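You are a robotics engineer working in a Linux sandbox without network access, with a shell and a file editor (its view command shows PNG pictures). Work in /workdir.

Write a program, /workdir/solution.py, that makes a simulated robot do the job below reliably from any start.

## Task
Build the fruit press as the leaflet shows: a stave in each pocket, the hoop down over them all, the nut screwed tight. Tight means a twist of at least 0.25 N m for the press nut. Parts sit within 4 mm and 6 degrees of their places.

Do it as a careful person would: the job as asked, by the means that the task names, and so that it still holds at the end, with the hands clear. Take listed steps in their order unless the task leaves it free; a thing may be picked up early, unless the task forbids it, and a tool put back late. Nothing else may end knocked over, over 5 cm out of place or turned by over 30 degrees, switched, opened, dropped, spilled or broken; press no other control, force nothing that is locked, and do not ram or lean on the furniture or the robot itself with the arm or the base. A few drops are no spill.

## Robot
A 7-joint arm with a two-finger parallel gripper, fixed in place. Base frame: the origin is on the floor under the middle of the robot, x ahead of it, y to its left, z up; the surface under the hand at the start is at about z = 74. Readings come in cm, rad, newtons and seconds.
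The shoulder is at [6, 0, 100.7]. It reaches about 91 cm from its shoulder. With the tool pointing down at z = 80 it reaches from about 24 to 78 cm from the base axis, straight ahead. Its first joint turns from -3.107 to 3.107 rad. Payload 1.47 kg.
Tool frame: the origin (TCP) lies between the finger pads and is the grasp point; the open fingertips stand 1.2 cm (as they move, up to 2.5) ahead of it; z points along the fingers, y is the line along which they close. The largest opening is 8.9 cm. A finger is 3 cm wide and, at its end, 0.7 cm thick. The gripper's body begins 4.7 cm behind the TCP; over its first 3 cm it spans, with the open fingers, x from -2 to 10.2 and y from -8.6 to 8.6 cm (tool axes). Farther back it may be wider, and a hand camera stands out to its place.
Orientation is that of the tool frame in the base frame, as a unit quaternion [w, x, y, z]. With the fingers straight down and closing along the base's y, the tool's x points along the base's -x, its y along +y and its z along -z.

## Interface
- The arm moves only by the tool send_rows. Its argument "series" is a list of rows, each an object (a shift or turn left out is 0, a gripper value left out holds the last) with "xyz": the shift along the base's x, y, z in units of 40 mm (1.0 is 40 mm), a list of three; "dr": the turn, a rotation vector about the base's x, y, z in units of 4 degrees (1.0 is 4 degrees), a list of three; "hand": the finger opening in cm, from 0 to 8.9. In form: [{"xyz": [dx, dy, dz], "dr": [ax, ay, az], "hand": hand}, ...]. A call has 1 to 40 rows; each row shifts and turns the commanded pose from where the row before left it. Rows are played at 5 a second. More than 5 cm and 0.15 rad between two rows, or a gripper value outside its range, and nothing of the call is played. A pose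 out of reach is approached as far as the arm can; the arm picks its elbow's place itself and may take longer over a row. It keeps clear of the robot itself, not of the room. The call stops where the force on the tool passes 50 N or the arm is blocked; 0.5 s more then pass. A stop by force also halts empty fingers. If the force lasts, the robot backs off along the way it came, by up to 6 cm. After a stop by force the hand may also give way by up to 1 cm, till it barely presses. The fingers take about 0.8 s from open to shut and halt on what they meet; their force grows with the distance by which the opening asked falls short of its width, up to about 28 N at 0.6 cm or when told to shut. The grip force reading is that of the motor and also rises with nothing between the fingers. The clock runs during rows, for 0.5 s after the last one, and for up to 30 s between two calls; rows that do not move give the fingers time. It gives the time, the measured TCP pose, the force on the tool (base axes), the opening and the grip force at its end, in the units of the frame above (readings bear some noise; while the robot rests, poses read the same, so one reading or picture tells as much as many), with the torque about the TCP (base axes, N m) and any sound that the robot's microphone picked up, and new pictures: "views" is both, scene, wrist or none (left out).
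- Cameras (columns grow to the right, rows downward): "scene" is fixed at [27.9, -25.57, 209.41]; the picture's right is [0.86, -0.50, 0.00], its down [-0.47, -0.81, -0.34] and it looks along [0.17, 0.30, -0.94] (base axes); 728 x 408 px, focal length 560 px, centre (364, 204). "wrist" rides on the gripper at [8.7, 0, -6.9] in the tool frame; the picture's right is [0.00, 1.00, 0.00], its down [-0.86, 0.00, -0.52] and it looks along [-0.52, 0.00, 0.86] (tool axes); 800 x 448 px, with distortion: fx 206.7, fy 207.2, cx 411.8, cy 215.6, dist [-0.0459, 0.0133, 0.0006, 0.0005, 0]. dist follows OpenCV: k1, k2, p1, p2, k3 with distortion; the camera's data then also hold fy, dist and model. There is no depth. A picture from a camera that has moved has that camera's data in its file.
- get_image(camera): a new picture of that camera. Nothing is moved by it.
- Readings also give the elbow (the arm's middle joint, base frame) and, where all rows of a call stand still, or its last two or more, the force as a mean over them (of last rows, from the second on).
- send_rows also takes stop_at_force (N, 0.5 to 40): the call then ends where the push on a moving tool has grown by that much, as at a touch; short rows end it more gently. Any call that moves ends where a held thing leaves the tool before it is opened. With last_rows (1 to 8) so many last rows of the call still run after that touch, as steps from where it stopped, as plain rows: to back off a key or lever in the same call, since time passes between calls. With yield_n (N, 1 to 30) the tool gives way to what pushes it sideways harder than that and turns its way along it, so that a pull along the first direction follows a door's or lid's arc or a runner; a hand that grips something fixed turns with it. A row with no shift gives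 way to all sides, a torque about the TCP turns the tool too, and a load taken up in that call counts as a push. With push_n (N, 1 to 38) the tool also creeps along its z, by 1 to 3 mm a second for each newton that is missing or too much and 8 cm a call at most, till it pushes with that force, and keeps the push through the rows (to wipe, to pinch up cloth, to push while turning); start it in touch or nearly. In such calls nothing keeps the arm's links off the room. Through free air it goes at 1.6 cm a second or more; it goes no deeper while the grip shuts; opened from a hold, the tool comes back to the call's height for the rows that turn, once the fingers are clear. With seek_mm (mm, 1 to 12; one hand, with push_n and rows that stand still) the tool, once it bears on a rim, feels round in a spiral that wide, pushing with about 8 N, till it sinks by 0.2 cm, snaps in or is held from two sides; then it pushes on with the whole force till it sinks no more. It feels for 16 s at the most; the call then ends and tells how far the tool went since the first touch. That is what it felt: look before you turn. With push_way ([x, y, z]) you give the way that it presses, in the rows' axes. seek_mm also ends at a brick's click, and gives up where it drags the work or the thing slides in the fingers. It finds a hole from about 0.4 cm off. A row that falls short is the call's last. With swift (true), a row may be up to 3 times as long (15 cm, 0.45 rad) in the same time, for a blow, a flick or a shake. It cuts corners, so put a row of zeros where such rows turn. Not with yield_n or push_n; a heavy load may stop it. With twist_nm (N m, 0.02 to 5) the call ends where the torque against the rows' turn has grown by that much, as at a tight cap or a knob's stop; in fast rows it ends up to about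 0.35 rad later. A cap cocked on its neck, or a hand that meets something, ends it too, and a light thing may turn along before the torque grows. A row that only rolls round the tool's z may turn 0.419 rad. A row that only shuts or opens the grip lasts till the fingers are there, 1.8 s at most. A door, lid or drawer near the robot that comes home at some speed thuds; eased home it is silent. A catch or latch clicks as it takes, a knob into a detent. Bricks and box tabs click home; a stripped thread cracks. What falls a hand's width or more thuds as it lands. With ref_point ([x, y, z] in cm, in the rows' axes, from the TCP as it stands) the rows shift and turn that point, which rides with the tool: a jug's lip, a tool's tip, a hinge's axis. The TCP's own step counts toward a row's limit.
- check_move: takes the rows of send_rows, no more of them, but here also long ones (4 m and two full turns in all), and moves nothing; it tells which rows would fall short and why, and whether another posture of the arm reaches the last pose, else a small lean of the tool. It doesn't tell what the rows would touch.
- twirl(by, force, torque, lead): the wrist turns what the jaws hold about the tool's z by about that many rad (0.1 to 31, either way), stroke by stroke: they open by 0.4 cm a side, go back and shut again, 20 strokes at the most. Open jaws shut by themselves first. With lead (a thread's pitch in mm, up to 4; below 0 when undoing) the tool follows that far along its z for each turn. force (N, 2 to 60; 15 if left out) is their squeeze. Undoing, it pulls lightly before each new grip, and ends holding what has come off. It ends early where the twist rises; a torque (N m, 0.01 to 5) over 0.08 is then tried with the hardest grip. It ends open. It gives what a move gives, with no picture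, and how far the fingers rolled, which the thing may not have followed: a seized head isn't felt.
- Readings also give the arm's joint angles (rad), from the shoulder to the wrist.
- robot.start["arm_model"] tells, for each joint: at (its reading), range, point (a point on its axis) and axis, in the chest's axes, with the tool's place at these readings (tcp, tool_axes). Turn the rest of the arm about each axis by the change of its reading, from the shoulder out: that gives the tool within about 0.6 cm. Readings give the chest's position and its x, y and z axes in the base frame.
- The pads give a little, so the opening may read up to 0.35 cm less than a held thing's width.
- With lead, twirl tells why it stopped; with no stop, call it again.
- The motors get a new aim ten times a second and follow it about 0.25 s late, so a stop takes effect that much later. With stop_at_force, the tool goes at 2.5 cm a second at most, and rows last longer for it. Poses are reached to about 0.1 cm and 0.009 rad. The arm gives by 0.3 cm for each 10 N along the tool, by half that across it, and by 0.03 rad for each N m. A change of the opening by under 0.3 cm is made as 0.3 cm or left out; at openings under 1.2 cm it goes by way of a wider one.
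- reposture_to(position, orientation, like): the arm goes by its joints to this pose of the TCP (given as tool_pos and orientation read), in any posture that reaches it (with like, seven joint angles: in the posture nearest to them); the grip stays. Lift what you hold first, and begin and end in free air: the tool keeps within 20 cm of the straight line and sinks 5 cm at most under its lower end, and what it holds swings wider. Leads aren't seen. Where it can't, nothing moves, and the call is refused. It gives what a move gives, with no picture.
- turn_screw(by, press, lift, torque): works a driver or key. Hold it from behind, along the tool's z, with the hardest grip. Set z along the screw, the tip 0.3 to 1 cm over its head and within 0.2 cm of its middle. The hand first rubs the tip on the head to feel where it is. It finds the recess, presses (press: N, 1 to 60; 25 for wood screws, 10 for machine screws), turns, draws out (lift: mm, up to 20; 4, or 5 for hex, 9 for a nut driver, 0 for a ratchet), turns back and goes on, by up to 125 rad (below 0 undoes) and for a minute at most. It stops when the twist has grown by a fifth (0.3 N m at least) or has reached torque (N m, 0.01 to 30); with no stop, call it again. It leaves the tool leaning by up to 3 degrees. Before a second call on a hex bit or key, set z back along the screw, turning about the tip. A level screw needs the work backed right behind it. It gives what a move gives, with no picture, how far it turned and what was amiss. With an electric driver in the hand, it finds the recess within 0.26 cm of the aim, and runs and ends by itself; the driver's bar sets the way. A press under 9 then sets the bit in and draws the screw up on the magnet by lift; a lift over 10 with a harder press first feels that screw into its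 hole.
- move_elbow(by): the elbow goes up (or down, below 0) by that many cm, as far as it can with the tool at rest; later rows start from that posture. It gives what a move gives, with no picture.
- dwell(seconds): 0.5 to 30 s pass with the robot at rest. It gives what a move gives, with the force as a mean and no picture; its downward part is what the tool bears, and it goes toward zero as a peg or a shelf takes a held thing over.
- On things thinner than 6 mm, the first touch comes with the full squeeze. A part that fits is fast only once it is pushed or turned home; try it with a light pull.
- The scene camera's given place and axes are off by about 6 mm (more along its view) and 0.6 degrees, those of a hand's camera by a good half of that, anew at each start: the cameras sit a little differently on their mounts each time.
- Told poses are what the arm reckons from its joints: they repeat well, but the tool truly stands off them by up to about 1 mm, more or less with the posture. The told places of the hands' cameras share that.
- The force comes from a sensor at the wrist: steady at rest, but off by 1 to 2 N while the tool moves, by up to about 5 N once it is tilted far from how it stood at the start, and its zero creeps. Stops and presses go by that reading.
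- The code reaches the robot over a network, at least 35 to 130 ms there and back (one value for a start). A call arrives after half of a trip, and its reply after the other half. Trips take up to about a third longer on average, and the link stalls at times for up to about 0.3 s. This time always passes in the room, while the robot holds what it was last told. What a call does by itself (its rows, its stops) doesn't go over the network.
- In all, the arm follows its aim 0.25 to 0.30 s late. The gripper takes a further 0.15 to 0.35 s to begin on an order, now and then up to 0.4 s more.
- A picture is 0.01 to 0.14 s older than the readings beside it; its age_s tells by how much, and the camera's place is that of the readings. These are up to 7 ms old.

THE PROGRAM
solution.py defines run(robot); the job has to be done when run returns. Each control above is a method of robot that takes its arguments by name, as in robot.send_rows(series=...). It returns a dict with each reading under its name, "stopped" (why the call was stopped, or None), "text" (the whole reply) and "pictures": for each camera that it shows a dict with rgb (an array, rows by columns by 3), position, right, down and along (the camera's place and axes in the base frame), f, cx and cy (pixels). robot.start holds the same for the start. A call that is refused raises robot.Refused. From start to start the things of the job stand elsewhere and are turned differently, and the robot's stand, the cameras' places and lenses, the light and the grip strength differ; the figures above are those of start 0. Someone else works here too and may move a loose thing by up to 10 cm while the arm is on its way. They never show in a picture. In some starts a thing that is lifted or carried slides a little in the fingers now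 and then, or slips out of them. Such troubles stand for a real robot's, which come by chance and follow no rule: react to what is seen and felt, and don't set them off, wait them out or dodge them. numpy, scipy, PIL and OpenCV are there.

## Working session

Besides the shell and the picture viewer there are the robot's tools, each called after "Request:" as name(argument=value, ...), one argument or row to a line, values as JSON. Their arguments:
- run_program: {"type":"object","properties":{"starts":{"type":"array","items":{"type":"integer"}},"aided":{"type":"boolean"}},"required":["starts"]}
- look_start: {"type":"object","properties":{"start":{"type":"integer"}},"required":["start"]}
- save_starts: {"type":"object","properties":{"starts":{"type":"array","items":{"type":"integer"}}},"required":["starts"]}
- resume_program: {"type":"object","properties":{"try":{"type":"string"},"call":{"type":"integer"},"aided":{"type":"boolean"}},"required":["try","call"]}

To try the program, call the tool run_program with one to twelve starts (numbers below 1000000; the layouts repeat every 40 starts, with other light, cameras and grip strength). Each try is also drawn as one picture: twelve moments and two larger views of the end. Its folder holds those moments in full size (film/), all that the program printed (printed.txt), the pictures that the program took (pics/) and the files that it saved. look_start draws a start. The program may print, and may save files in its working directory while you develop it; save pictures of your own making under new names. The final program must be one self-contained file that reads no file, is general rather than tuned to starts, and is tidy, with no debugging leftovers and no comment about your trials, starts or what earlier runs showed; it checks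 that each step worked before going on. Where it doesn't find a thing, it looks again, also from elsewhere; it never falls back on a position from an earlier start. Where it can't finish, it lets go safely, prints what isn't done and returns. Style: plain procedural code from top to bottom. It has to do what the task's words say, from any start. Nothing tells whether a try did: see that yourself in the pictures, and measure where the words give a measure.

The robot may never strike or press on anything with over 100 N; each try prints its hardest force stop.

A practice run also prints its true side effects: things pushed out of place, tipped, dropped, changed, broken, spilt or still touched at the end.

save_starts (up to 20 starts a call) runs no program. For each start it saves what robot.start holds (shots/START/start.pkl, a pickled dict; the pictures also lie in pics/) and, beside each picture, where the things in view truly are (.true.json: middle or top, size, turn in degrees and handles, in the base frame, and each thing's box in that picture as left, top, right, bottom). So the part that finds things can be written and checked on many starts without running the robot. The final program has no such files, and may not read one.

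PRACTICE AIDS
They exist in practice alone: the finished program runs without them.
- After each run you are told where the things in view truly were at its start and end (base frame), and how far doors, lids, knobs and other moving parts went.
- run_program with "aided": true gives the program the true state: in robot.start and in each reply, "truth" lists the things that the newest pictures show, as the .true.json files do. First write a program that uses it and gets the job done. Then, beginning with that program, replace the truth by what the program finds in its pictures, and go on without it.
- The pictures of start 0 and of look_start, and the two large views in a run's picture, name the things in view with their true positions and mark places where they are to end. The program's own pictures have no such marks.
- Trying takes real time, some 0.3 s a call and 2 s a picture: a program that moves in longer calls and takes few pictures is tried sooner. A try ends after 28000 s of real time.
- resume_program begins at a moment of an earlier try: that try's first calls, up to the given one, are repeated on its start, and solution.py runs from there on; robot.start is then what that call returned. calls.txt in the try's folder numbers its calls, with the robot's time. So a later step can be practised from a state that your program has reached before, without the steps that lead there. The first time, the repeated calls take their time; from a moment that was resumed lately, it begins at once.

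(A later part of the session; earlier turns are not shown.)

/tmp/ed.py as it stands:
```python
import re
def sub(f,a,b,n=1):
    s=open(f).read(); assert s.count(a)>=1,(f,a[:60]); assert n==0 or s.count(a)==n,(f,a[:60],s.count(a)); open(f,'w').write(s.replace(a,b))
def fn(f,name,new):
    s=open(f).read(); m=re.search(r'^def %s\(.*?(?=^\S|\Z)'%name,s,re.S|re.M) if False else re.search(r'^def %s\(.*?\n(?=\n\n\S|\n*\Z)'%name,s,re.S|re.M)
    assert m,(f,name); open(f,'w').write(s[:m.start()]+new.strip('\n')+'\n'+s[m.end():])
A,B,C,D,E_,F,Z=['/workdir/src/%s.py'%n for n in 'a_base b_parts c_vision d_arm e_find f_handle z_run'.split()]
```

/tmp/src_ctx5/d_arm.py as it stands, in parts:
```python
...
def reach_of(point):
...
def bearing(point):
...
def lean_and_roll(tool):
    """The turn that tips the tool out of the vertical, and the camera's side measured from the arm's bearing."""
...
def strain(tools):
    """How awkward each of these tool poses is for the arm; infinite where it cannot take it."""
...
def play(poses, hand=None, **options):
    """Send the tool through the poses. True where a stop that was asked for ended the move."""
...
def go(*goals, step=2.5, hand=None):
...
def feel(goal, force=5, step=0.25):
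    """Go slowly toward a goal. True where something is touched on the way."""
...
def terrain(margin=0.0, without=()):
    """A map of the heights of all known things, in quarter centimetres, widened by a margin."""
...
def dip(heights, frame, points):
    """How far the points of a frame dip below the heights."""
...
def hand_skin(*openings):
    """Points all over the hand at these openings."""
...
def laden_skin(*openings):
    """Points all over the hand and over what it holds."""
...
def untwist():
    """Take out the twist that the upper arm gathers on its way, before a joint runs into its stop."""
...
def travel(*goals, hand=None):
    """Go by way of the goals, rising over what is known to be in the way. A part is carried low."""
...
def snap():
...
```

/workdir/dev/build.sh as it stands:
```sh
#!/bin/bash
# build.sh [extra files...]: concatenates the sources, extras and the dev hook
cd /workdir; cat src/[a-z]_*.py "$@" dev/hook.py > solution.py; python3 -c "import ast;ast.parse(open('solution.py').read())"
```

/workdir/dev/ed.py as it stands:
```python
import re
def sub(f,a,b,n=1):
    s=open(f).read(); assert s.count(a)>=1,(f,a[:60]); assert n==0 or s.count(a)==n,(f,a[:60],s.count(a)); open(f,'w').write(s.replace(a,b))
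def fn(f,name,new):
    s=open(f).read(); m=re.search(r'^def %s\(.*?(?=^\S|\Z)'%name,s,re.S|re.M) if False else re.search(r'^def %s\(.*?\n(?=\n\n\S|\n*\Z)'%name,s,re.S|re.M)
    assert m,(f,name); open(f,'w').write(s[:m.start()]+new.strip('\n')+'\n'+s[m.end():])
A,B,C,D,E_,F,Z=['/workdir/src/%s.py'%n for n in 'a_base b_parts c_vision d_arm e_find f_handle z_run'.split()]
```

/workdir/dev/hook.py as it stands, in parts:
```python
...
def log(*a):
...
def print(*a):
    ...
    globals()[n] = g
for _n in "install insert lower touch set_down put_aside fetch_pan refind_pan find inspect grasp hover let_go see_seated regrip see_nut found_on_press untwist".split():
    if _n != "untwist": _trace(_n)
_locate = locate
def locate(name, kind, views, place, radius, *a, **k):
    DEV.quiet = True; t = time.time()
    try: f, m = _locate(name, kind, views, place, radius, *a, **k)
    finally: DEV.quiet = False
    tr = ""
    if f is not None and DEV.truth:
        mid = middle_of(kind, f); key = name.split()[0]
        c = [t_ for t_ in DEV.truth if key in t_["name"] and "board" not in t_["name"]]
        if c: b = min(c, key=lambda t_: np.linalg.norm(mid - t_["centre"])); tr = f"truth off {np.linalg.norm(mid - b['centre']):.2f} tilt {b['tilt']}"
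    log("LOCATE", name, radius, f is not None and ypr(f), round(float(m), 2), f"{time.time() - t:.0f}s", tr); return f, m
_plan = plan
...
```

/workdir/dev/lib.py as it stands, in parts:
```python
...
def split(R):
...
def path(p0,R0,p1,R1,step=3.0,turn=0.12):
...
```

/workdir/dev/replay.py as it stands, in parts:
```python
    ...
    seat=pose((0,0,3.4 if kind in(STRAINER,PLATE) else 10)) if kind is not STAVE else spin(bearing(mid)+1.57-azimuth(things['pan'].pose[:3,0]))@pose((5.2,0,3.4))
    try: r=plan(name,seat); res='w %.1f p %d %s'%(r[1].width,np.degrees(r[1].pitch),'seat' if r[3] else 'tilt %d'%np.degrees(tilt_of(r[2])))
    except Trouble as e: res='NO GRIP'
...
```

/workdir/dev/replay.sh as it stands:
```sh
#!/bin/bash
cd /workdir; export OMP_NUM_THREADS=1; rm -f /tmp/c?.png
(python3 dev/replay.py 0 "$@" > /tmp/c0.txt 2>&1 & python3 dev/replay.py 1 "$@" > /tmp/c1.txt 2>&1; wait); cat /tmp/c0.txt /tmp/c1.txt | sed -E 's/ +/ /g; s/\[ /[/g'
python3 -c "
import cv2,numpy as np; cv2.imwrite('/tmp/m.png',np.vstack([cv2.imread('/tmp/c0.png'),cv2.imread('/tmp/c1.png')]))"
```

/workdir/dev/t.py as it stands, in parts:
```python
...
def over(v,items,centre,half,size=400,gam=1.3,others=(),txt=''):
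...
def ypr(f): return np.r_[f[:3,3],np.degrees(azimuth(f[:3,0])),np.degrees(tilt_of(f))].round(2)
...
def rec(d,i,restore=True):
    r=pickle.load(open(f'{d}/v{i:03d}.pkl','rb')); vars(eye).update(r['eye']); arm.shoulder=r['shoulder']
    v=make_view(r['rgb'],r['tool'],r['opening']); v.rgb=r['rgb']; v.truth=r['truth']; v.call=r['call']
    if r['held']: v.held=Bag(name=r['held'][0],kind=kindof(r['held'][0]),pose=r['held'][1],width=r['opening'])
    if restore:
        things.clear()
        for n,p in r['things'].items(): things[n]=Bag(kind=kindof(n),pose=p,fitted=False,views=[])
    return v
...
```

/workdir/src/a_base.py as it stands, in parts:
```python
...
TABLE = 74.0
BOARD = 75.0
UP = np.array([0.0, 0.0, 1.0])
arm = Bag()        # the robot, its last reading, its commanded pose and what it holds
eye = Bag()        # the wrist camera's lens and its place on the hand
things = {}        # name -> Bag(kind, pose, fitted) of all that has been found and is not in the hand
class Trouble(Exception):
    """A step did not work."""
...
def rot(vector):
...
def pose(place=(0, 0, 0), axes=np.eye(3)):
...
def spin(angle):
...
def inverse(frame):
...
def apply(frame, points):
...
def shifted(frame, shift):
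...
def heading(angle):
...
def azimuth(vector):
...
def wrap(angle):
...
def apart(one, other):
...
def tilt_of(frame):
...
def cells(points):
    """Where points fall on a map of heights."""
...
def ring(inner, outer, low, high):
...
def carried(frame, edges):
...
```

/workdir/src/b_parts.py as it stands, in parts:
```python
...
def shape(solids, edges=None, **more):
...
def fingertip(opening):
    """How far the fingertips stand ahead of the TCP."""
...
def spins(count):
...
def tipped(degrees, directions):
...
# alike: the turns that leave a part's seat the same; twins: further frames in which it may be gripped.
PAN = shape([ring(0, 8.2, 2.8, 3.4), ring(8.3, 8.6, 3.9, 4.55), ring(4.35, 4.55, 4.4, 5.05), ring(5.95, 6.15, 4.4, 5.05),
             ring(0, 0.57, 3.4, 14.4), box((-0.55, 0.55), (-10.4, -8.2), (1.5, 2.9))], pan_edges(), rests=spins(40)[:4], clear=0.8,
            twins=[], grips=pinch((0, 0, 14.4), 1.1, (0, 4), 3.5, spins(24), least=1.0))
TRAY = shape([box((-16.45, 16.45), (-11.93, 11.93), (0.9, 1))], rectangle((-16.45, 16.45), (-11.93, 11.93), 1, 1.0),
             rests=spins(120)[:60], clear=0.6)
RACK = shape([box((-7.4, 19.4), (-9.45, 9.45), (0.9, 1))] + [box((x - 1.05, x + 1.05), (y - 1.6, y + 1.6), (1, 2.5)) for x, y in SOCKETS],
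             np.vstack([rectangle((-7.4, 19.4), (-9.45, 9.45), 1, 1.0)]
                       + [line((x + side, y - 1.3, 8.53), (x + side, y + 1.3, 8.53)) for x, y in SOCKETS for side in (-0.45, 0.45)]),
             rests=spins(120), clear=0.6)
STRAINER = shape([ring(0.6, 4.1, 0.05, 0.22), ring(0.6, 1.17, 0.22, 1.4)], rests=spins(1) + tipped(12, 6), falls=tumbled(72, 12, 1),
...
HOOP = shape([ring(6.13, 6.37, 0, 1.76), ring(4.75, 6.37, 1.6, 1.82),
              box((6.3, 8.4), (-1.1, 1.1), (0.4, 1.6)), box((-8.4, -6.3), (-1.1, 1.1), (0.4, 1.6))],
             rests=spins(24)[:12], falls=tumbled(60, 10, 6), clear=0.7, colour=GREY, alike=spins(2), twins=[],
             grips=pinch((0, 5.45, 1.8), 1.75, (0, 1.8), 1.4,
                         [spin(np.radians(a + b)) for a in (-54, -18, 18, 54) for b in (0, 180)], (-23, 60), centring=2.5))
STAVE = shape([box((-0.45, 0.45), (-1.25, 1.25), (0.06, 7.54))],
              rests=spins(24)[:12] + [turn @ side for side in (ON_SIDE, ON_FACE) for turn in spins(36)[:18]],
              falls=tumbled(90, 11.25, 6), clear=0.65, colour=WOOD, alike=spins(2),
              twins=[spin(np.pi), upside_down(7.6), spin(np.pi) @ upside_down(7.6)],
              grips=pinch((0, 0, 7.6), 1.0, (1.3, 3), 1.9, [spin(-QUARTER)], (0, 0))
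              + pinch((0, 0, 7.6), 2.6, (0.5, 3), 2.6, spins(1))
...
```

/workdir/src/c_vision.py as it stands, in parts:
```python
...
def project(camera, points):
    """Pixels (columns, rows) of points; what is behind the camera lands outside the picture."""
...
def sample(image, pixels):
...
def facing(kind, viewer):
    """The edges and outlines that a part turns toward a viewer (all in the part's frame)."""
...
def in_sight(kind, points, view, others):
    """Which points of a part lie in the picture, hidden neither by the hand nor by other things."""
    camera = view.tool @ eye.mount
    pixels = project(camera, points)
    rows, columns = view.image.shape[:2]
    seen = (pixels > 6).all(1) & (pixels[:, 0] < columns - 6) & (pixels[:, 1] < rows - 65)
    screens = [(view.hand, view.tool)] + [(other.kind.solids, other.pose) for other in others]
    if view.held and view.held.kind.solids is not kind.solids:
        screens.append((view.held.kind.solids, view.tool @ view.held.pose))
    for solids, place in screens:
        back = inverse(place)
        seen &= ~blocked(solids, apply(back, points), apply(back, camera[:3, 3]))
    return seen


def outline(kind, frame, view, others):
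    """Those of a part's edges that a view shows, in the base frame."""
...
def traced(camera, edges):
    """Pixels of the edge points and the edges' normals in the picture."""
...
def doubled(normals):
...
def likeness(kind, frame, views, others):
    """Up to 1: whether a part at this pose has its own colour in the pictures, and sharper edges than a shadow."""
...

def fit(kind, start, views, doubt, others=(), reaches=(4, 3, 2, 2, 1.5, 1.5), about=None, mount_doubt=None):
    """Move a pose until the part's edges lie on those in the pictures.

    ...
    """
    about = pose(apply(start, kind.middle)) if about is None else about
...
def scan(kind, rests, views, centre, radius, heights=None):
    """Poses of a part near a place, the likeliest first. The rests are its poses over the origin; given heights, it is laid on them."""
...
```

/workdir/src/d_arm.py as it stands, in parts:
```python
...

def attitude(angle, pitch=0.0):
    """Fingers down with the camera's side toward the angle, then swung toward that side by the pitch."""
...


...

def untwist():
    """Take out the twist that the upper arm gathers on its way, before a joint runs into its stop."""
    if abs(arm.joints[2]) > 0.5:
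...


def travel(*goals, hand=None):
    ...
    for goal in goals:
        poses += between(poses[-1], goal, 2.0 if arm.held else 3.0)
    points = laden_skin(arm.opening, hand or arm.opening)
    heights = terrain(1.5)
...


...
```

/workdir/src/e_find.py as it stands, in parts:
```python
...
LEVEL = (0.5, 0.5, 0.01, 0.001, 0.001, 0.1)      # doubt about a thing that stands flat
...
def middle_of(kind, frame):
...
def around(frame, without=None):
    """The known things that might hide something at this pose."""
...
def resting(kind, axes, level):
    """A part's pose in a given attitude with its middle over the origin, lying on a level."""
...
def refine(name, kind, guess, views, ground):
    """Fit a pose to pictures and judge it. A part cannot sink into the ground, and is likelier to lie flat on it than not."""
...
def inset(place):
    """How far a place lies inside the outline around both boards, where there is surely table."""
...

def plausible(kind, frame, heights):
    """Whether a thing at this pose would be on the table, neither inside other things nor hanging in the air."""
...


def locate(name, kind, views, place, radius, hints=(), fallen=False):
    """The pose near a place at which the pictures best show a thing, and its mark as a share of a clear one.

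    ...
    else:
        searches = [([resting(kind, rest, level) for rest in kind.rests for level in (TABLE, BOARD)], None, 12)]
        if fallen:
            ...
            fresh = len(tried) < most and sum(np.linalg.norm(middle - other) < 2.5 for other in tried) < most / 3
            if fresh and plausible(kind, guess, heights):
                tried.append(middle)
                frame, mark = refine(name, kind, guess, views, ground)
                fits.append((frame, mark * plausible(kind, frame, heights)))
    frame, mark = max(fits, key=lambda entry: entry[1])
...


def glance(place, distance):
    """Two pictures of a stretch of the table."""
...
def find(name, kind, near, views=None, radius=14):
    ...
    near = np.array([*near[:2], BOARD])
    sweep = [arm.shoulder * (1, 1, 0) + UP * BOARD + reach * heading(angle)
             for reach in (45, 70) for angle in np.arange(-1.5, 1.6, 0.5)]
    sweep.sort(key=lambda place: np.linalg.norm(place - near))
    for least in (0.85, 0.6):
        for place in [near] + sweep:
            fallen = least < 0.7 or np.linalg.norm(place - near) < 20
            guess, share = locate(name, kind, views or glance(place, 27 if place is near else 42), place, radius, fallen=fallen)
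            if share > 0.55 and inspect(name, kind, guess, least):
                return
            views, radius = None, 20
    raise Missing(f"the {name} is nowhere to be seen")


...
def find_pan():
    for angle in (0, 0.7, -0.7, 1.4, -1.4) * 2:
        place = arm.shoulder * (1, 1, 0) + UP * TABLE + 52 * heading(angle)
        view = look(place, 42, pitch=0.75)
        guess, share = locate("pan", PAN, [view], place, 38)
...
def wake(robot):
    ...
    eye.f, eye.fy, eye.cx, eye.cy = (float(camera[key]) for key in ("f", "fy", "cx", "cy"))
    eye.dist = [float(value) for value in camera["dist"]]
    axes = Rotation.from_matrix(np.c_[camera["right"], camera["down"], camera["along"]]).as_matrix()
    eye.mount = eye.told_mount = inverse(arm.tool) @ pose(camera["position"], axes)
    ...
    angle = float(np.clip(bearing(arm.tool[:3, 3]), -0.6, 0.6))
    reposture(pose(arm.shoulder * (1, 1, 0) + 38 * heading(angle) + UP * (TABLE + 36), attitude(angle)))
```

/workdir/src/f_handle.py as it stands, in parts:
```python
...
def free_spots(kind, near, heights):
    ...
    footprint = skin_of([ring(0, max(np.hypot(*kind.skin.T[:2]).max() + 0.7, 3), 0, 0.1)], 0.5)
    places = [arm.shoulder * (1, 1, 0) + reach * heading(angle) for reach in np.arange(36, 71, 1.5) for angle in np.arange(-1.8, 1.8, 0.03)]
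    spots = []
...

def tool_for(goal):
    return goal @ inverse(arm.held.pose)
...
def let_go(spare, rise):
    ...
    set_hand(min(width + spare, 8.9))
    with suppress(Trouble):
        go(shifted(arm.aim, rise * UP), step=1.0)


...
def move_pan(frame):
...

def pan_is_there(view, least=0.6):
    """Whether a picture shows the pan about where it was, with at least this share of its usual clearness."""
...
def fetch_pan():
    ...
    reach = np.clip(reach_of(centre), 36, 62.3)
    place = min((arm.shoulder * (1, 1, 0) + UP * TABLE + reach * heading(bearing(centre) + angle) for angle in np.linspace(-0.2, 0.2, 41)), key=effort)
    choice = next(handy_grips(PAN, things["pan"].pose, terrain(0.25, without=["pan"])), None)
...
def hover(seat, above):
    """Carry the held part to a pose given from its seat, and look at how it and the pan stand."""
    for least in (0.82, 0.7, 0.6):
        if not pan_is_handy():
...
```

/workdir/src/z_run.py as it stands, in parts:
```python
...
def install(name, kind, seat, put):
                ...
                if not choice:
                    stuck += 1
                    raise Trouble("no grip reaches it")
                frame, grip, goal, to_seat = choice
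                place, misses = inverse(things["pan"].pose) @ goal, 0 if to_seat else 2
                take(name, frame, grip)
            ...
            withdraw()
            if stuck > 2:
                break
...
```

```bash
cd /workdir; cat > /tmp/a.py <<'E'
exec(open('/workdir/dev/t.py').read())
d='runs/022_start34'
V=[rec(d,94),rec(d,95)]
name='stave 8'; kind=STAVE
def sc(g,at=None):
    out=[]
    for v in V:
        cam=v.tool@eye.mount
        E=carried(g,facing(kind,apply(inverse(g if at is None else at),cam[:3,3])))
        px,n=traced(cam,E); out.append((sample(v.coarse,px[None])[0]*doubled(n)).sum(1).mean().round(2))
    return out
S=scan(kind,[resting(kind, rest, level) for rest in kind.rests for level in (TABLE, BOARD)],V,np.array([38.1,37.5,75]),14)
g=pose((36.18,41.53,75),rot(UP*np.radians(30)))
for i,s in enumerate(S[:400]):
    if i<12 or apart(s,g)<1: print(i,ypr(s),sc(s))
print(sc(g),sc(g,pose((38.1,37.5,75),g[:3,:3])))
cv2.imwrite('/tmp/m.png',np.vstack([np.hstack([over(v,[(kind,s)],middle_of(kind,s),7,300) for s in S[1:5]]) for v in V]))
E
python3 /tmp/a.py
```

```text
0 [25.33 44.68 74.99 45.    0.  ] [np.float32(0.72), np.float32(0.55)]
1 [25.33 44.33 74.99 30.    0.  ] [np.float32(0.6), np.float32(0.53)]
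2 [ 35.94  32.78  74.5  140.    90.  ] [np.float32(0.61), np.float32(0.44)]
3 [ 42.48  38.26  75.3  140.    90.  ] [np.float32(0.56), np.float32(0.54)]
4 [ 42.83  38.96  76.3  140.    90.  ] [np.float32(0.56), np.float32(0.54)]
5 [24.63 44.68 73.99 30.    0.  ] [np.float32(0.52), np.float32(0.53)]
6 [25.33 44.68 74.99 60.    0.  ] [np.float32(0.63), np.float32(0.47)]
7 [24.97 45.02 73.99 60.    0.  ] [np.float32(0.63), np.float32(0.4)]
8 [24.63 44.68 73.99 45.    0.  ] [np.float32(0.49), np.float32(0.57)]
9 [45.67 28.12 76.3  10.   90.  ] [np.float32(0.61), np.float32(0.41)]
10 [46.32 27.83 75.3   0.   90.  ] [np.float32(0.6), np.float32(0.47)]
11 [46.02 27.77 75.3  10.   90.  ] [np.float32(0.59), np.float32(0.42)]
23 [36.18 41.53 74.99 30.    0.  ] [np.float32(0.68), np.float32(0.52)]
28 [36.18 41.53 74.99 45.    0.  ] [np.float32(0.67), np.float32(0.34)]
31 [36.18 41.53 74.99 15.    0.  ] [np.float32(0.57), np.float32(0.47)]
230 [36.18 41.53 74.99  0.    0.  ] [np.float32(0.36), np.float32(0.31)]
328 [ 36.32  41.37  74.5  150.    90.  ] [np.float32(0.22), np.float32(0.31)]
333 [ 36.32  41.02  75.5  150.    90.  ] [np.float32(0.25), np.float32(0.26)]
358 [ 36.95  41.28  75.5  160.    90.  ] [np.float32(0.32), np.float32(0.21)]
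398 [ 36.95  41.28  74.5  160.    90.  ] [np.float32(0.3), np.float32(0.22)]
[np.float32(0.68), np.float32(0.52)] [np.float32(0.68), np.float32(0.31)]
```

View /tmp/m.png

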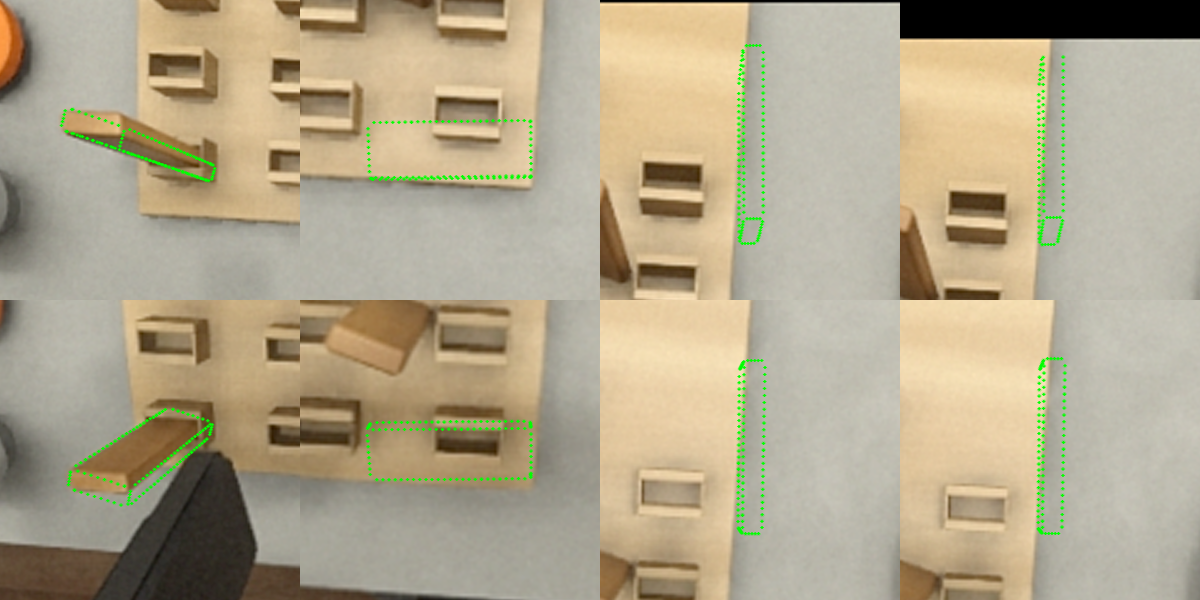

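```bash
cd /workdir; sed -n 892,906p runs/022_start2/log.txt | grep pic; cat > /tmp/a.py <<'E'
exec(open('/workdir/dev/t.py').read())
d='runs/022_start2'
L=open(d+'/log.txt').read().split('\n')
p=[int(l.split()[-1]) for l in L[891:906] if ' pic ' in l]
V=[rec(d,i) for i in p]
g=things['stave 4'].pose; print(ypr(g),ypr(things['pan'].pose),[(n,ypr(t.pose)) for n,t in things.items() if 'stave' in n and tilt_of(t.pose)>0.1])
cv2.imwrite('/tmp/m.png',np.hstack([over(v,[(STAVE,g)],middle_of(STAVE,g),12,340,others=around(g,'stave 4')) for v in V]))
ground = cv2.erode(terrain(without=set(things) - {"rack", "tray"}), np.ones((3, 3)))
for vv in (V[:2],V[2:],V[2:3],V[3:]):
    f,m=refine('stave 4',STAVE,g,vv,ground); print(ypr(f),m,likeness(STAVE,f,vv,around(f,'stave 4')),[len(outline(STAVE,f,v,around(f,'stave 4'))) for v in vv])
E
python3 /tmp/a.py
```

```text
[272 593s] pic 53
[274 596s] pic 54
[276 602s] pic 55
[279 606s] pic 56
[40.27  7.08 74.5  22.16 90.  ] [48.71 13.36 74.   31.36  0.  ] [('stave 4', array([40.27,  7.08, 74.5 , 22.16, 90.  ]))]
[40.27  7.08 74.5  32.49 90.  ] 0.7608804 1 [89, 92]
[ 40.46   7.02  74.5  -47.35  90.  ] 0.4285979748155135 0.7124407425448679 [83, 60]
[  40.71    7.23   74.5  -137.19   90.  ] 0.41929534186878553 0.6752308024440644 [69]
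[  40.46    6.97   74.5  -144.16   90.  ] 0.33697492306577975 0.6946125756683986 [60]
```

View /tmp/m.png

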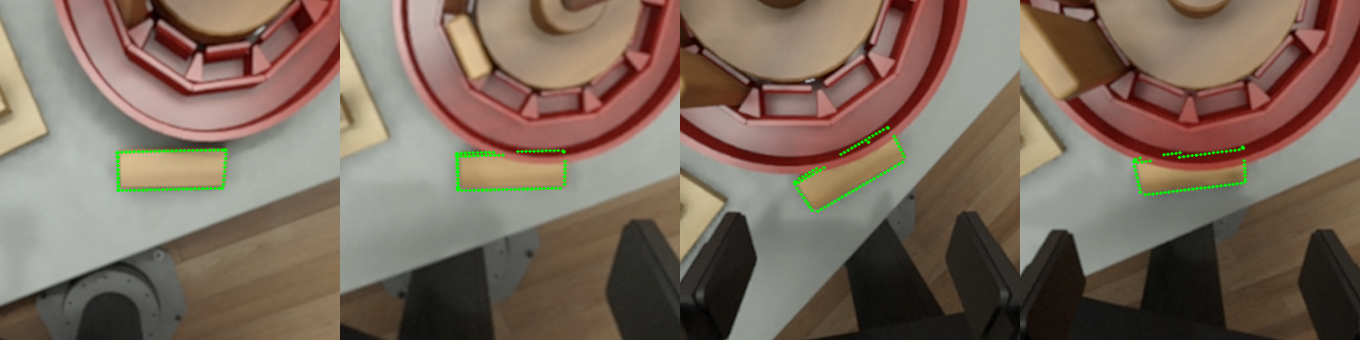

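```bash
cd /workdir; cat > /tmp/e.py <<'E'
exec(open('/workdir/dev/ed.py').read())
sub(B,'ring(8.3, 8.6, 3.9, 4.55)','ring(8.2, 8.8, 2.8, 4.55)')
sub(C,'''    rows, columns = view.image.shape[:2]
    seen = (pixels > 6).all(1) & (pixels[:, 0] < columns - 6) & (pixels[:, 1] < rows - 65)
''','''    seen = (pixels > 6).all(1) & (pixels < eye.size - (6, 65)).all(1)
''')
sub(E_,'''    eye.dist = [float(value) for value in camera["dist"]]
''','''    eye.dist, eye.size = [float(value) for value in camera["dist"]], np.array(camera["rgb"].shape[1::-1])
''')
fn(D,'between','''
def between(start, goal, step, arc=False):
    """Poses along the way to a goal, straight or in an arc round the robot; the wrist never rolls through its stop."""
    (lean, roll), (last_lean, last_roll) = lean_and_roll(start), lean_and_roll(goal)
    first, last = start[:3, 3], goal[:3, 3]
    sweep = wrap(bearing(last) - bearing(first)) if not arc else bearing(last) - bearing(first)
    swing = last_roll - roll + sweep
    length = np.linalg.norm(last - first) + arc * abs(sweep) * 0.45 * max(reach_of(first), reach_of(last))
    count = int(max(length / step, np.hypot(swing, np.linalg.norm(last_lean - lean)) / 0.1)) + 1
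    poses = []
    for share in np.arange(1, count + 1) / count:
        place = first + share * (last - first)
        if arc:
            reach = reach_of(first) + share * (reach_of(last) - reach_of(first))
            place = afield(reach, bearing(first) + share * sweep, place[2])
        poses.append(pose(place, rot(lean + share * (last_lean - lean)) @ attitude(bearing(first) + roll + share * swing)))
    return poses
''')
sub(D,'''    sweep = wrap(bearing(last) - bearing(first)) if not arc else bearing(last) - bearing(first)
''','''    sweep = bearing(last) - bearing(first)
''')
sub(D,'''def attitude(angle, pitch=0.0):''','''def afield(reach, angle, height):
    """The place at a reach and a bearing from the shoulder."""
    return arm.shoulder * (1, 1, 0) + reach * heading(angle) + UP * height


def attitude(angle, pitch=0.0):''')
sub(D,'''        poses += between(poses[-1], goal, 2.0 if arm.held else 3.0)
''','''        wide = abs(bearing(goal[:3, 3]) - bearing(poses[-1][:3, 3])) > (1.6 if arm.held else 0.8)
        poses += between(poses[-1], goal, 2.0 if arm.held else 3.0, arc=wide)
''')
sub(D,'''    untwist()
    poses = [arm.aim]''','''    with suppress(Trouble):
        untwist()
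    poses = [arm.aim]''')
fn(D,'look','''
def viewpoint(target, distance, turn, pitch):
    """The tool's pose for a picture of a place. The camera's side is turned from the arm's bearing; the tool leans as far as it must."""
    outward, heights, points = heading(bearing(target)), terrain(1.5), laden_skin(8.9)
    for lean in sorted(np.arange(-0.9, 1.2, 0.06), key=abs):
        axes = rot(np.cross(outward, UP) * lean) @ attitude(azimuth(outward) + turn, pitch)
        tool = pose(target - axes @ apply(eye.mount, UP * distance), axes)
        tool = shifted(tool, UP * max(0, dip(heights, tool, points) + 2.5))
        if strain(tool[None])[0] < np.inf:
            return tool
    raise Trouble("a place is out of sight")


def look(target, distance, turn=0.0, pitch=0.0):
    travel(viewpoint(target, distance, turn, pitch), hand=8.9 if arm.opening < 8 and not arm.held else None)
    return snap()
''')
# --- finding
fn(E_,'plausible','''
def plausible(name, kind, frame, heights):
    """Whether a thing at this pose would be on the table, neither inside other things nor hanging in the air."""
    points, middle = apply(frame, kind.skin[::7]), middle_of(kind, frame)
    depths = heights[cells(points)] - points[:, 2]
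    if kind in (PAN, TRAY, RACK):
        return kind is PAN or np.mean(depths > -0.3) < 0.1
    taken = any(np.linalg.norm(middle_of(other.kind, other.pose) - middle) < 0.9 for other in around(frame, name) if other.kind is kind)
    return not taken and inset(middle) > -8 and np.mean(depths > 0.3) < 0.75 and depths.max() > -0.9
''')
sub(E_,'plausible(kind, guess, heights)','plausible(name, kind, guess, heights)')
sub(E_,'''                fits.append((frame, mark * plausible(kind, frame, heights)))''','''                fits.append((frame, mark * plausible(name, kind, frame, heights)))''')
sub(E_,'''for level in (TABLE, BOARD)], None, 12)]''','''for level in (TABLE, BOARD)], None, 30 if fallen else 12)]''')
fn(E_,'inspect','''
def close_looks(name, kind, frame):
    """Two pictures of a part from close by, from sides where little is in the way."""
    middle, points = middle_of(kind, frame), apply(frame, kind.skin[::7])
    distance, pitch = 21 if kind is HOOP else 18, np.clip((reach_of(middle) - 55) / 45, 0.1, 0.65)
    sides = []
    for rank, side in enumerate([(-0.4, pitch + 0.5), (0, pitch), (0.3, 1.0), (1.5, 0.1), (-1.5, 0.1), (0, -0.2)]):
        with suppress(Trouble):
            view = Bag(tool=viewpoint(middle, distance, *side), hand=[], held=None)
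            sides.append((0.15 * (rank > 1) + 0.001 * rank - in_sight(kind, points, view, around(frame, name)).mean(), side))
    return [look(middle, distance, *side) for _, side in sorted(sides)[:2]]


def inspect(name, kind, guess, least=0.7):
    """Look at a thing from close by and note its exact pose. False where it is not there."""
    things[name] = thing = Bag(kind=kind, pose=guess, fitted=False, views=[])
    middle = middle_of(kind, guess)
    thing.views = glance(middle, 31) if kind in (TRAY, RACK) else close_looks(name, kind, guess)
    thing.pose, share = locate(name, kind, thing.views, middle, 9 if kind in (TRAY, RACK) else 4, [guess], fallen=True)
    if share < least:
        del things[name]
    return name in things
''')
sub(E_,'''    sweep = [arm.shoulder * (1, 1, 0) + UP * BOARD + reach * heading(angle)
             for reach in (45, 70) for angle in np.arange(-1.5, 1.6, 0.5)]
    sweep.sort(key=lambda place: np.linalg.norm(place - near))
''','''    sweep = [afield(reach, angle, BOARD) for reach in (45, 70) for angle in np.arange(-1.5, 1.6, 0.5)]
    sweep = sorted((place for place in sweep if kind in (TRAY, RACK) or inset(place) > -18), key=lambda place: np.linalg.norm(place - near))
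''')
sub(E_,'''        place = arm.shoulder * (1, 1, 0) + UP * TABLE + 52 * heading(angle)
''','''        place = afield(52, angle, TABLE)
''')
sub(E_,'''pose(arm.shoulder * (1, 1, 0) + 38 * heading(angle) + UP * (TABLE + 36), attitude(angle))''','''pose(afield(38, angle, TABLE + 36), attitude(angle))''')
sub(F,'''[arm.shoulder * (1, 1, 0) + reach * heading(angle) for reach''','''[afield(reach, angle, 0) for reach''')
sub(F,'''min((arm.shoulder * (1, 1, 0) + UP * TABLE + reach * heading(bearing(centre) + angle) for angle''','''min((afield(reach, bearing(centre) + angle, TABLE) for angle''')
# --- pan check
fn(F,'pan_is_there','''
def pan_is_there(view, least=0.55):
    """Whether a picture shows the pan about where it was, with at least this share of its usual clearness. A small shift is noted."""
    pan = things["pan"].pose
    others = around(pan, "pan")
    frame, mark = fit(PAN, pan, [view], (0.1, 0.1, 0.005, 0.0005, 0.0005, 0.01), others, reaches=(5, 4, 3, 2, 1.5))
    for turn in (0, 0.2, -0.2):
        other, other_mark = fit(PAN, pan @ spin(turn), [view], LEVEL, others, reaches=(12, 9, 6, 4, 3, 2, 1.5))
        if other_mark > mark + 0.06:
            frame, mark = other, other_mark
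    if mark > least * PAN.clear:
        move_pan(frame)
    return mark > least * PAN.clear
''')
sub(F,'for least in (0.82, 0.7, 0.6):','for least in (0.78, 0.65, 0.55):')
# --- drag
sub(F,'''def tool_for(goal):''','''def drag(name):
    """Slide a part that no grip reaches toward open ground, pressing on its top with the shut fingertips."""
    part, heights = things[name], terrain(0.25, without=[name])
    points, middle = apply(part.pose, part.kind.skin), middle_of(part.kind, part.pose)

    def crowding(shift):
        way = points[::7] + np.linspace(0.2, 1, 5)[:, None, None] * shift
        astray = max(0, 3 - inset(middle + shift)) + max(0, abs(reach_of(middle + shift) - 50) - 10)
        return np.mean(heights[cells(way)] > way[..., 2] + 0.3) + 0.01 * astray

    shift = min((5 * heading(angle) for angle in np.linspace(0, 2 * np.pi, 72, endpoint=False)), key=crowding)
    top = points[points[:, 2] > points[:, 2].max() - 0.3]
    tools = np.array([pose(spot, (tip @ turn)[:3, :3] @ attitude(0)) @ pose(-fingertip(0) * UP) for spot in top[::len(top) // 40 + 1]
                      for tip in spins(1) + tipped(20, 8) for turn in spins(12)])
    costs = strain(tools) + strain(tools @ pose(-7 * UP)) + 0.2 * np.linalg.norm(apply_each(tools) - middle, axis=1)
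    for tool in tools[np.argsort(costs)[:np.isfinite(costs).sum()]]:
        if all(dip(heights, shifted(tool, share * shift), hand_skin(0)) < 0 for share in (0, 0.5, 1)):
            travel(tool @ pose(-4 * UP), hand=0)
            if feel(tool @ pose(0.3 * UP), 3, 0.2):
                play(between(arm.aim, shifted(arm.aim, shift), 0.4), push_n=4, push_way=[0, 0, -1])
            part.pose, part.views = shifted(part.pose, shift), []
            return go(arm.aim @ pose(-4 * UP))
    raise Trouble("the fingers cannot reach it")


def tool_for(goal):''')
sub(F,'apply_each(tools)','tools[:, :3] @ (0, 0, fingertip(0), 1)')
sub(Z,'''                    stuck += 1
                    raise Trouble("no grip reaches it")
''','''                    stuck += 1
                    drag(name)
                    continue
''')
sub(Z,'if stuck > 2:','if stuck > 3:')
E
python3 /tmp/e.py; sed -i "s/vars(eye).update(r\['eye'\]);/vars(eye).update(r['eye']); eye.size=np.array([800,448]);/" dev/t.py; sed -i "s/try: r=plan(name,seat); res=/try:\n        r=plan(name,seat); res='NO GRIP' if not r else /" dev/replay.py; grep -n "NO GRIP" dev/replay.py | cut -c1-150; time timeout 570 dev/replay.sh runs/022_start34 runs/022_start2
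```

```text
27:        r=plan(name,seat); res='NO GRIP' if not r else 'w %.1f p %d %s'%(r[1].width,np.degrees(r[1].pitch),'seat' if r[3] else 'tilt %d'%np.degrees
28:    except Trouble as e: res='NO GRIP'
start34 plate 33 35 1.02 1.01 [75. 0.2 0. ] r 18.8 reach 63 (0.06, 0) w 3.0 p 0 seat 2s
start34 stave 4 53 55 1.20 1.07 [74. 3.8 0. ] r 11.4 reach 60 (0.15, 0) w 1.0 p 0 seat 3s
start34 stave 9 78 80 1.15 1.21 [75.3 137.1 90. ] r 13.9 reach 53 (0.03, 90) w 1.0 p -37 tilt 0 4s
start34 stave 8 95 97 0.98 0.56 [82.9 -139.5 87.6] r 32.2 reach 48 (5.03, 0) w 1.0 p -45 tilt 0 61s
_start2 plate 21 23 1.05 1.01 [75. 59.9 0. ] r 34.6 reach 70 (0.07, 0) w 3.0 p 7 seat 6s
_start2 stave 4 54 56 1.28 1.17 [74.5 4.7 90. ] r 10.4 reach 34 (0.12, 90) NO GRIP 4s
start34 stave 2 44 46 1.13 0.99 [74. 0. 0.] r 15.8 reach 50 (0.01, 0) w 1.0 p 0 seat 11s
start34 stave 3 62 64 1.20 1.23 [74.5 120.9 90. ] r 11.5 reach 54 (0.08, 90) w 2.6 p -52 tilt 0 4s
start34 stave 7 88 90 1.17 1.02 [74. 148.7 0. ] r 12.0 reach 51 (0.1, 0) w 1.0 p 0 seat 4s
start34 stave 6 122 124 1.05 0.00 [75. 28.2 0. ] r 24.6 reach 51 (0.1, 0) w 1.0 p 0 seat 3s
_start2 stave 1 33 35 1.26 1.14 [74.5 156.5 90. ] r 11.7 reach 56 (0.11, 90) w 2.6 p 67 tilt 0 4s
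_start2 stave 5 89 91 1.07 1.11 [76.3 142.1 90. ] r 19.1 reach 44 (0.05, 90) w 7.6 p 22 tilt 90 5s
real	1m23.034s
user	1m55.079s
sys	0m0.258s
```

```bash
cd /workdir; cat > /tmp/a.py <<'E'
exec(open('/workdir/dev/t.py').read())
d='runs/022_start34'
V=[rec(d,94),rec(d,95)]
name='stave 8'; kind=STAVE
_r=refine; R=[]
def refine(*a):
    f,m=_r(*a); R.append((m,ypr(a[2]),ypr(f),f)); return f,m
t=time.time(); f,m=locate(name,kind,V,np.array([38.18,37.45,75]),14,fallen=True); print(ypr(f),m,time.time()-t)
R.sort(key=lambda r:-r[0])
heights = terrain(0.25, without=[name])
for r in R[:8]: print(round(r[0],2),r[1],r[2],plausible(name,kind,r[3],heights))
R=[r for r in R if plausible(name,kind,r[3],heights)]
cv2.imwrite('/tmp/m.png',np.vstack([np.hstack([over(v,[(kind,r[3])],middle_of(kind,r[3]),7,300,others=around(r[3],name)) for r in R[:4]]) for v in V]))
E
python3 /tmp/a.py
```

```text
[24.9  41.79 76.09  2.61 10.42] 0.9774186466788354 53.81908845901489
0.64 [25.03 41.77 76.11  0.48 11.25] [24.9  41.79 76.09  2.61 10.42] True
0.55 [36.26 41.48 74.99 30.    0.  ] [36.14 41.64 74.99 26.04  0.01] True
0.49 [31.89 51.16 77.19 18.29 45.  ] [31.87 51.19 77.34 25.   45.12] True
0.42 [36.26 41.48 74.99 45.    0.  ] [36.3  41.67 74.99 41.04  0.01] True
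0.4 [ 47.7   44.78  75.95 -42.    67.5 ] [ 48.21  44.8   76.3  -44.35  90.  ] True
0.37 [ 46.64  43.11  76.25 -45.    90.  ] [ 46.76  43.32  76.3  -44.01  90.  ] True
0.37 [ 41.27  37.74  76.25 135.    90.  ] [ 41.48  37.86  76.3  135.99  90.  ] True
0.36 [ 42.21  38.21  76.3  140.    90.  ] [ 41.91  38.3   76.3  135.97  90.  ] True
```

View /tmp/m.png

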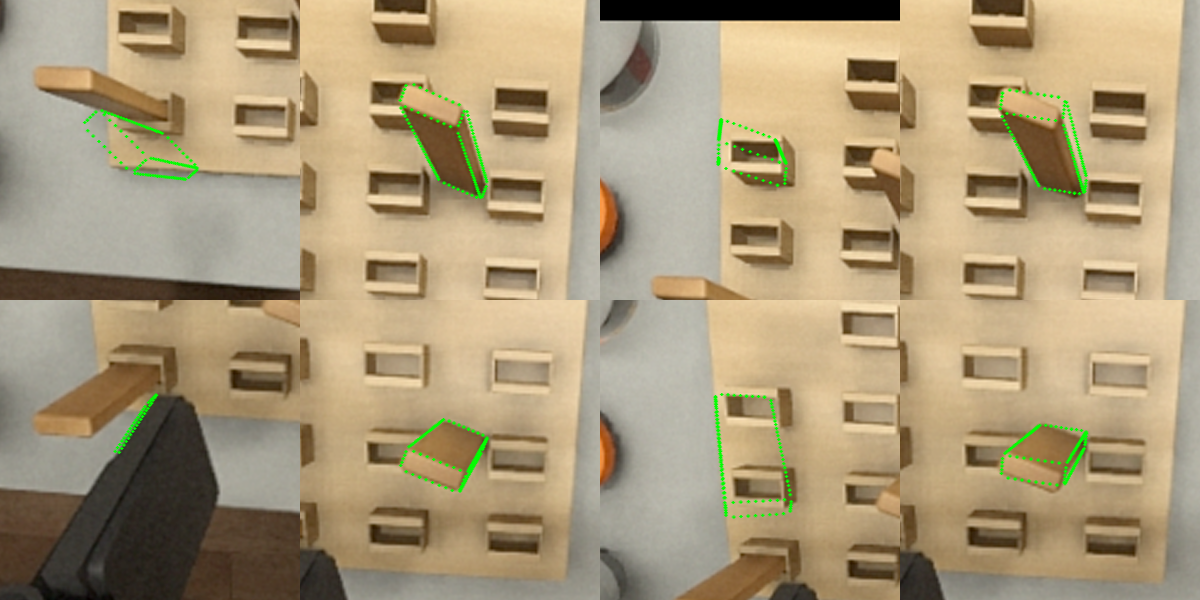

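```bash
cd /workdir; cat > /tmp/e.py <<'E'
exec(open('/workdir/dev/ed.py').read())
fn(E_,'locate','''
def sightings(name, kind, views, place, radius, hints=(), fallen=False):
    """Distinct poses near a place at which the pictures show a thing, the best first, each with its mark as a share of a clear one.

    The hints are poses to try first. With `fallen`, all attitudes are tried where the usual ones do not show it clearly.
    """
    heights = terrain(0.25, without=[name])
    ground = cv2.erode(terrain(without=set(things) - {"rack", "tray"}), np.ones((3, 3)))
    fits = [(pose(place), 0)] + [refine(name, kind, hint, views, ground) for hint in hints]
    if kind in (PAN, TRAY, RACK):
        searches = [([shifted(rest, UP * TABLE) for rest in kind.rests], None, 12)]
    else:
        searches = [([resting(kind, rest, level) for rest in kind.rests for level in (TABLE, BOARD)], None, 30 if fallen else 12)]
        if fallen:
            searches.append(([resting(kind, fall, BOARD) for fall in kind.falls], terrain(without=[name]), 40))
    for rests, support, most in searches:
        if max(mark for _, mark in fits) > kind.clear:
            break
        tried = []
        for guess in scan(kind, rests, views, place, radius, support):
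            middle = middle_of(kind, guess)
            fresh = len(tried) < most and sum(np.linalg.norm(middle - other) < 2.5 for other in tried) < most / 3
            if fresh and plausible(name, kind, guess, heights):
                tried.append(middle)
                frame, mark = refine(name, kind, guess, views, ground)
                fits.append((frame, mark * plausible(name, kind, frame, heights)))
    distinct = []
    for frame, mark in sorted(fits, key=lambda entry: -entry[1]):
        if all(np.linalg.norm(middle_of(kind, frame) - middle_of(kind, other)) > 3 for other, _ in distinct):
            distinct.append((frame, mark / kind.clear))
    return distinct


def locate(*arguments, **options):
    return sightings(*arguments, **options)[0]
''')
sub(E_,'''            guess, share = locate(name, kind, views or glance(place, 27 if place is near else 42), place, radius, fallen=fallen)
            if share > 0.55 and inspect(name, kind, guess, least):
                return
''','''            found = sightings(name, kind, views or glance(place, 27 if place is near else 42), place, radius, fallen=fallen)
            if any(share > bar and inspect(name, kind, guess, least) for (guess, share), bar in zip(found, (0.55, 0.7, 0.8))):
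                return
''')
H='/workdir/dev/hook.py'
sub(H,'''_locate = locate
def locate(name''','''_locate = sightings
def sightings(name''')
sub(H,"try: f, m = _locate(name, kind, views, place, radius, *a, **k)","try: res = _locate(name, kind, views, place, radius, *a, **k); f, m = res[0]")
sub(H,'''f"{time.time() - t:.0f}s", tr); return f, m''','''f"{time.time() - t:.0f}s", tr, "next", [round(float(x[1]), 2) for x in res[1:3]]); return res''')
sub(H,'found_on_press untwist','found_on_press drag untwist')
E
python3 /tmp/e.py; cat > /tmp/a.py <<'E'
# replay the boards' search with the present sizes, and the pan check
exec(open('/workdir/dev/t.py').read())
import os
for d in sorted(glob.glob('runs/0[12][1279]_start*'))[int(sys.argv[1])::2]:
    if not os.path.exists(d+'/v012.pkl') or d<'runs/017': continue
    L=open(d+'/log.txt').read().split('\n'); pic=None; P={}
    for l in L:
        if ' pic ' in l: pic=int(l.split()[-1])
        for k in ('rack 45','rack 4 ','tray 45','tray 4 '):
            if 'LOCATE '+k in l: P.setdefault(k,pic)
    if len(P)<4: continue
    out=[]
    for n,kind in (('rack',RACK),('tray',TRAY)):
        p=P[n+' 4 ']; rec(d,p); things.pop(n); 
        V=[rec(d,P['rack 45']-6,False),rec(d,P['rack 45'],False)]
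        r=sightings(n,kind,V,things['pan'].pose[:3,3],45); f=r[0][0]
        W=[rec(d,p-1,False),rec(d,p,False)]
        r2=sightings(n,kind,W,middle_of(kind,f),9,[f],True)
        out.append('%s %.2f (%.2f) -> %.2f (%.2f) moved %.1f'%(n,r[0][1],r[1][1],r2[0][1],r2[1][1] if len(r2)>1 else 0,apart(f,r2[0][0])))
    print(d[5:],*out,flush=True)
E
export OMP_NUM_THREADS=1; time (python3 /tmp/a.py 0 > /tmp/c0.txt 2>&1 & python3 /tmp/a.py 1 > /tmp/c1.txt 2>&1; wait); cat /tmp/c0.txt /tmp/c1.txt
```

```text
021_start12 rack 1.31 (0.79) -> 1.23 (0.00) moved 0.4 tray 1.25 (0.75) -> 1.29 (0.00) moved 0.6
021_start27 rack 1.11 (0.85) -> 1.26 (0.00) moved 0.7 tray 1.29 (0.90) -> 1.30 (0.00) moved 0.5
021_start36 rack 1.27 (1.05) -> 1.19 (0.00) moved 0.3 tray 1.34 (0.90) -> 1.35 (0.00) moved 0.1
022_start0 rack 0.57 (0.55) -> 0.48 (0.44) moved 18.4 tray 1.14 (0.81) -> 1.21 (0.00) moved 0.4
022_start2 rack 1.30 (0.98) -> 1.23 (0.00) moved 0.3 tray 1.12 (0.89) -> 1.15 (0.00) moved 0.4
022_start34 rack 1.21 (1.11) -> 1.26 (0.00) moved 0.4 tray 0.89 (0.82) -> 1.32 (1.29) moved 8.4
021_start24 rack 1.25 (1.04) -> 1.30 (0.00) moved 0.4 tray 1.09 (0.83) -> 1.18 (0.00) moved 0.3
021_start32 rack 1.24 (0.49) -> 1.26 (0.00) moved 0.2 tray 0.99 (0.81) -> 0.96 (0.78) moved 0.2
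021_start4 rack 1.22 (0.81) -> 1.17 (0.83) moved 0.6 tray 1.16 (0.79) -> 1.18 (0.00) moved 0.6
022_start14 rack 1.25 (0.75) -> 1.24 (0.00) moved 0.2 tray 1.05 (0.82) -> 1.23 (0.00) moved 0.6
022_start33 rack 1.10 (0.98) -> 1.24 (0.00) moved 0.3 tray 0.83 (0.77) -> 1.15 (0.87) moved 0.7
022_start9 rack 0.98 (0.61) -> 1.22 (0.85) moved 1.2 tray 1.16 (0.81) -> 1.27 (0.00) moved 0.5
real	5m14.670s
user	10m21.181s
sys	0m0.430s
```

```bash
cd /workdir; cat > /tmp/e.py <<'E'
exec(open('/workdir/dev/ed.py').read())
sub(C,'''def fit(kind, start,''','''def woodenness(kind, frame, views, others):
    """About 1 where the pictures are yellower inside a board's outline than outside it, down to 0.6 where they are not."""
    steps = [[0.0]]
    for view in views:
        edges = outline(kind, frame, view, others)
        edges = edges[edges[:, 2] < BOARD + 1]
        if len(edges):
            spots = edges[:, :3] + np.multiply.outer((0.5, -0.9), np.cross(UP, edges[:, 3:]))
            inside, outside = np.log(sample(view.image, project(view.tool @ eye.mount, spots)) + 8) @ (0.5, 0.5, -1)
            steps.append(inside - outside > 0.1)
    return 0.6 + 0.5 * np.concatenate(steps).mean()


def fit(kind, start,''')
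sub(E_,'''    if kind in (PAN, TRAY, RACK):
        return fit(kind, guess, views, LEVEL, others)
''','''    if kind in (PAN, TRAY, RACK):
        frame, mark = fit(kind, guess, views, LEVEL, others)
        return frame, mark * (1 if kind is PAN else woodenness(kind, frame, views, others))
''')
sub(E_,'''    thing.views = glance(middle, 31) if kind in (TRAY, RACK) else close_looks(name, kind, guess)
    thing.pose, share = locate(name, kind, thing.views, middle, 9 if kind in (TRAY, RACK) else 4, [guess], fallen=True)
''','''    if kind in (TRAY, RACK):
        thing.views = glance(middle, 31)
        thing.pose, share = locate(name, kind, thing.views, guess[:3, 3], 9)
    else:
        thing.views = close_looks(name, kind, guess)
        thing.pose, share = locate(name, kind, thing.views, middle, 4, [guess], fallen=True)
''')
sub(B,'rests=spins(120)[:60], clear=0.6','rests=spins(120)[:60], clear=0.7')
sub(B,'rests=spins(120), clear=0.6','rests=spins(120), clear=0.7')
E
python3 /tmp/e.py; grep -n "LOCATE" runs/022_start0/log.txt | head -8 | cut -c1-100; sed -i 's/r2=sightings(n,kind,W,middle_of(kind,f),9,\[f\],True)/r2=sightings(n,kind,W,f[:3,3],9)/; s/runs\/0\[12\]\[1279\]_start\*/runs\/02[12]_start3*/' /tmp/a.py; export OMP_NUM_THREADS=1; time (python3 /tmp/a.py 0 > /tmp/c0.txt 2>&1 & python3 /tmp/a.py 1 > /tmp/c1.txt 2>&1; wait); cat /tmp/c0.txt /tmp/c1.txt
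```

```text
5:[4 9s] LOCATE pan 38 [60.49 18.   74.   -2.86  0.01] 1.09 1s truth off 1.75 tilt 0
23:[19 44s] LOCATE rack 45 [ 56.67  48.91  74.   -16.02   0.  ] 0.58 118s 
29:[23 81s] LOCATE rack 4 [63.58 49.93 74.   54.28  0.01] 0.4 1s 
34:[27 90s] LOCATE rack 20 [27.2  29.09 74.01 41.91  0.04] 1.15 31s 
40:[31 108s] LOCATE rack 4 [27.19 29.   74.02 42.03  0.09] 1.27 0s 
42:[31 108s] LOCATE tray 45 [74.47 -4.1  74.   48.88  0.02] 0.95 32s 
48:[35 132s] LOCATE tray 4 [74.45 -4.1  74.   48.81  0.01] 1.06 0s 
49:[35 132s] LOCATE hoop 24 [ 78.4    3.44  75.04 138.73   0.03] 1.31 12s truth off 0.06 tilt 0
021_start32 rack 1.15 (0.26) -> 1.15 (0.67) moved 0.2 tray 0.85 (0.58) -> 0.83 (0.55) moved 0.2
022_start33 rack 1.03 (0.74) -> 1.13 (0.65) moved 0.1 tray 0.69 (0.52) -> 0.97 (0.58) moved 0.7
021_start36 rack 1.17 (0.76) -> 1.10 (0.58) moved 0.3 tray 1.19 (0.63) -> 1.21 (0.52) moved 0.1
022_start34 rack 1.10 (0.81) -> 1.16 (0.60) moved 0.4 tray 0.72 (0.57) -> 1.22 (1.01) moved 2.0
real	1m37.574s
user	3m13.190s
sys	0m0.343s
```

```bash
cd /workdir; sed -i 's/rests=spins(120)\[:60\], clear=0.7/rests=spins(120)[:60], clear=0.62/' src/b_parts.py; dev/build.sh; python3 - <<'E'
import ast,builtins,symtable
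src=open('/workdir/solution.py').read()
g={}; import os; os.chdir('/tmp'); exec(src,g)
def walk(t):
    for s in t.get_symbols():
        if s.is_global() and s.is_referenced() and s.get_name() not in g and not hasattr(builtins,s.get_name()): print('undefined',s.get_name(),t.get_name())
    for c in t.get_children(): walk(c)
walk(symtable.symtable(src,'s','exec')); print('ok')
E
```

```text
undefined y top
undefined x top
undefined side top
undefined tip top
undefined turn top
undefined roll top
undefined a top
undefined swap top
undefined b top
undefined z top
undefined number top
undefined k top
undefined v top
undefined meddle call
ok
```

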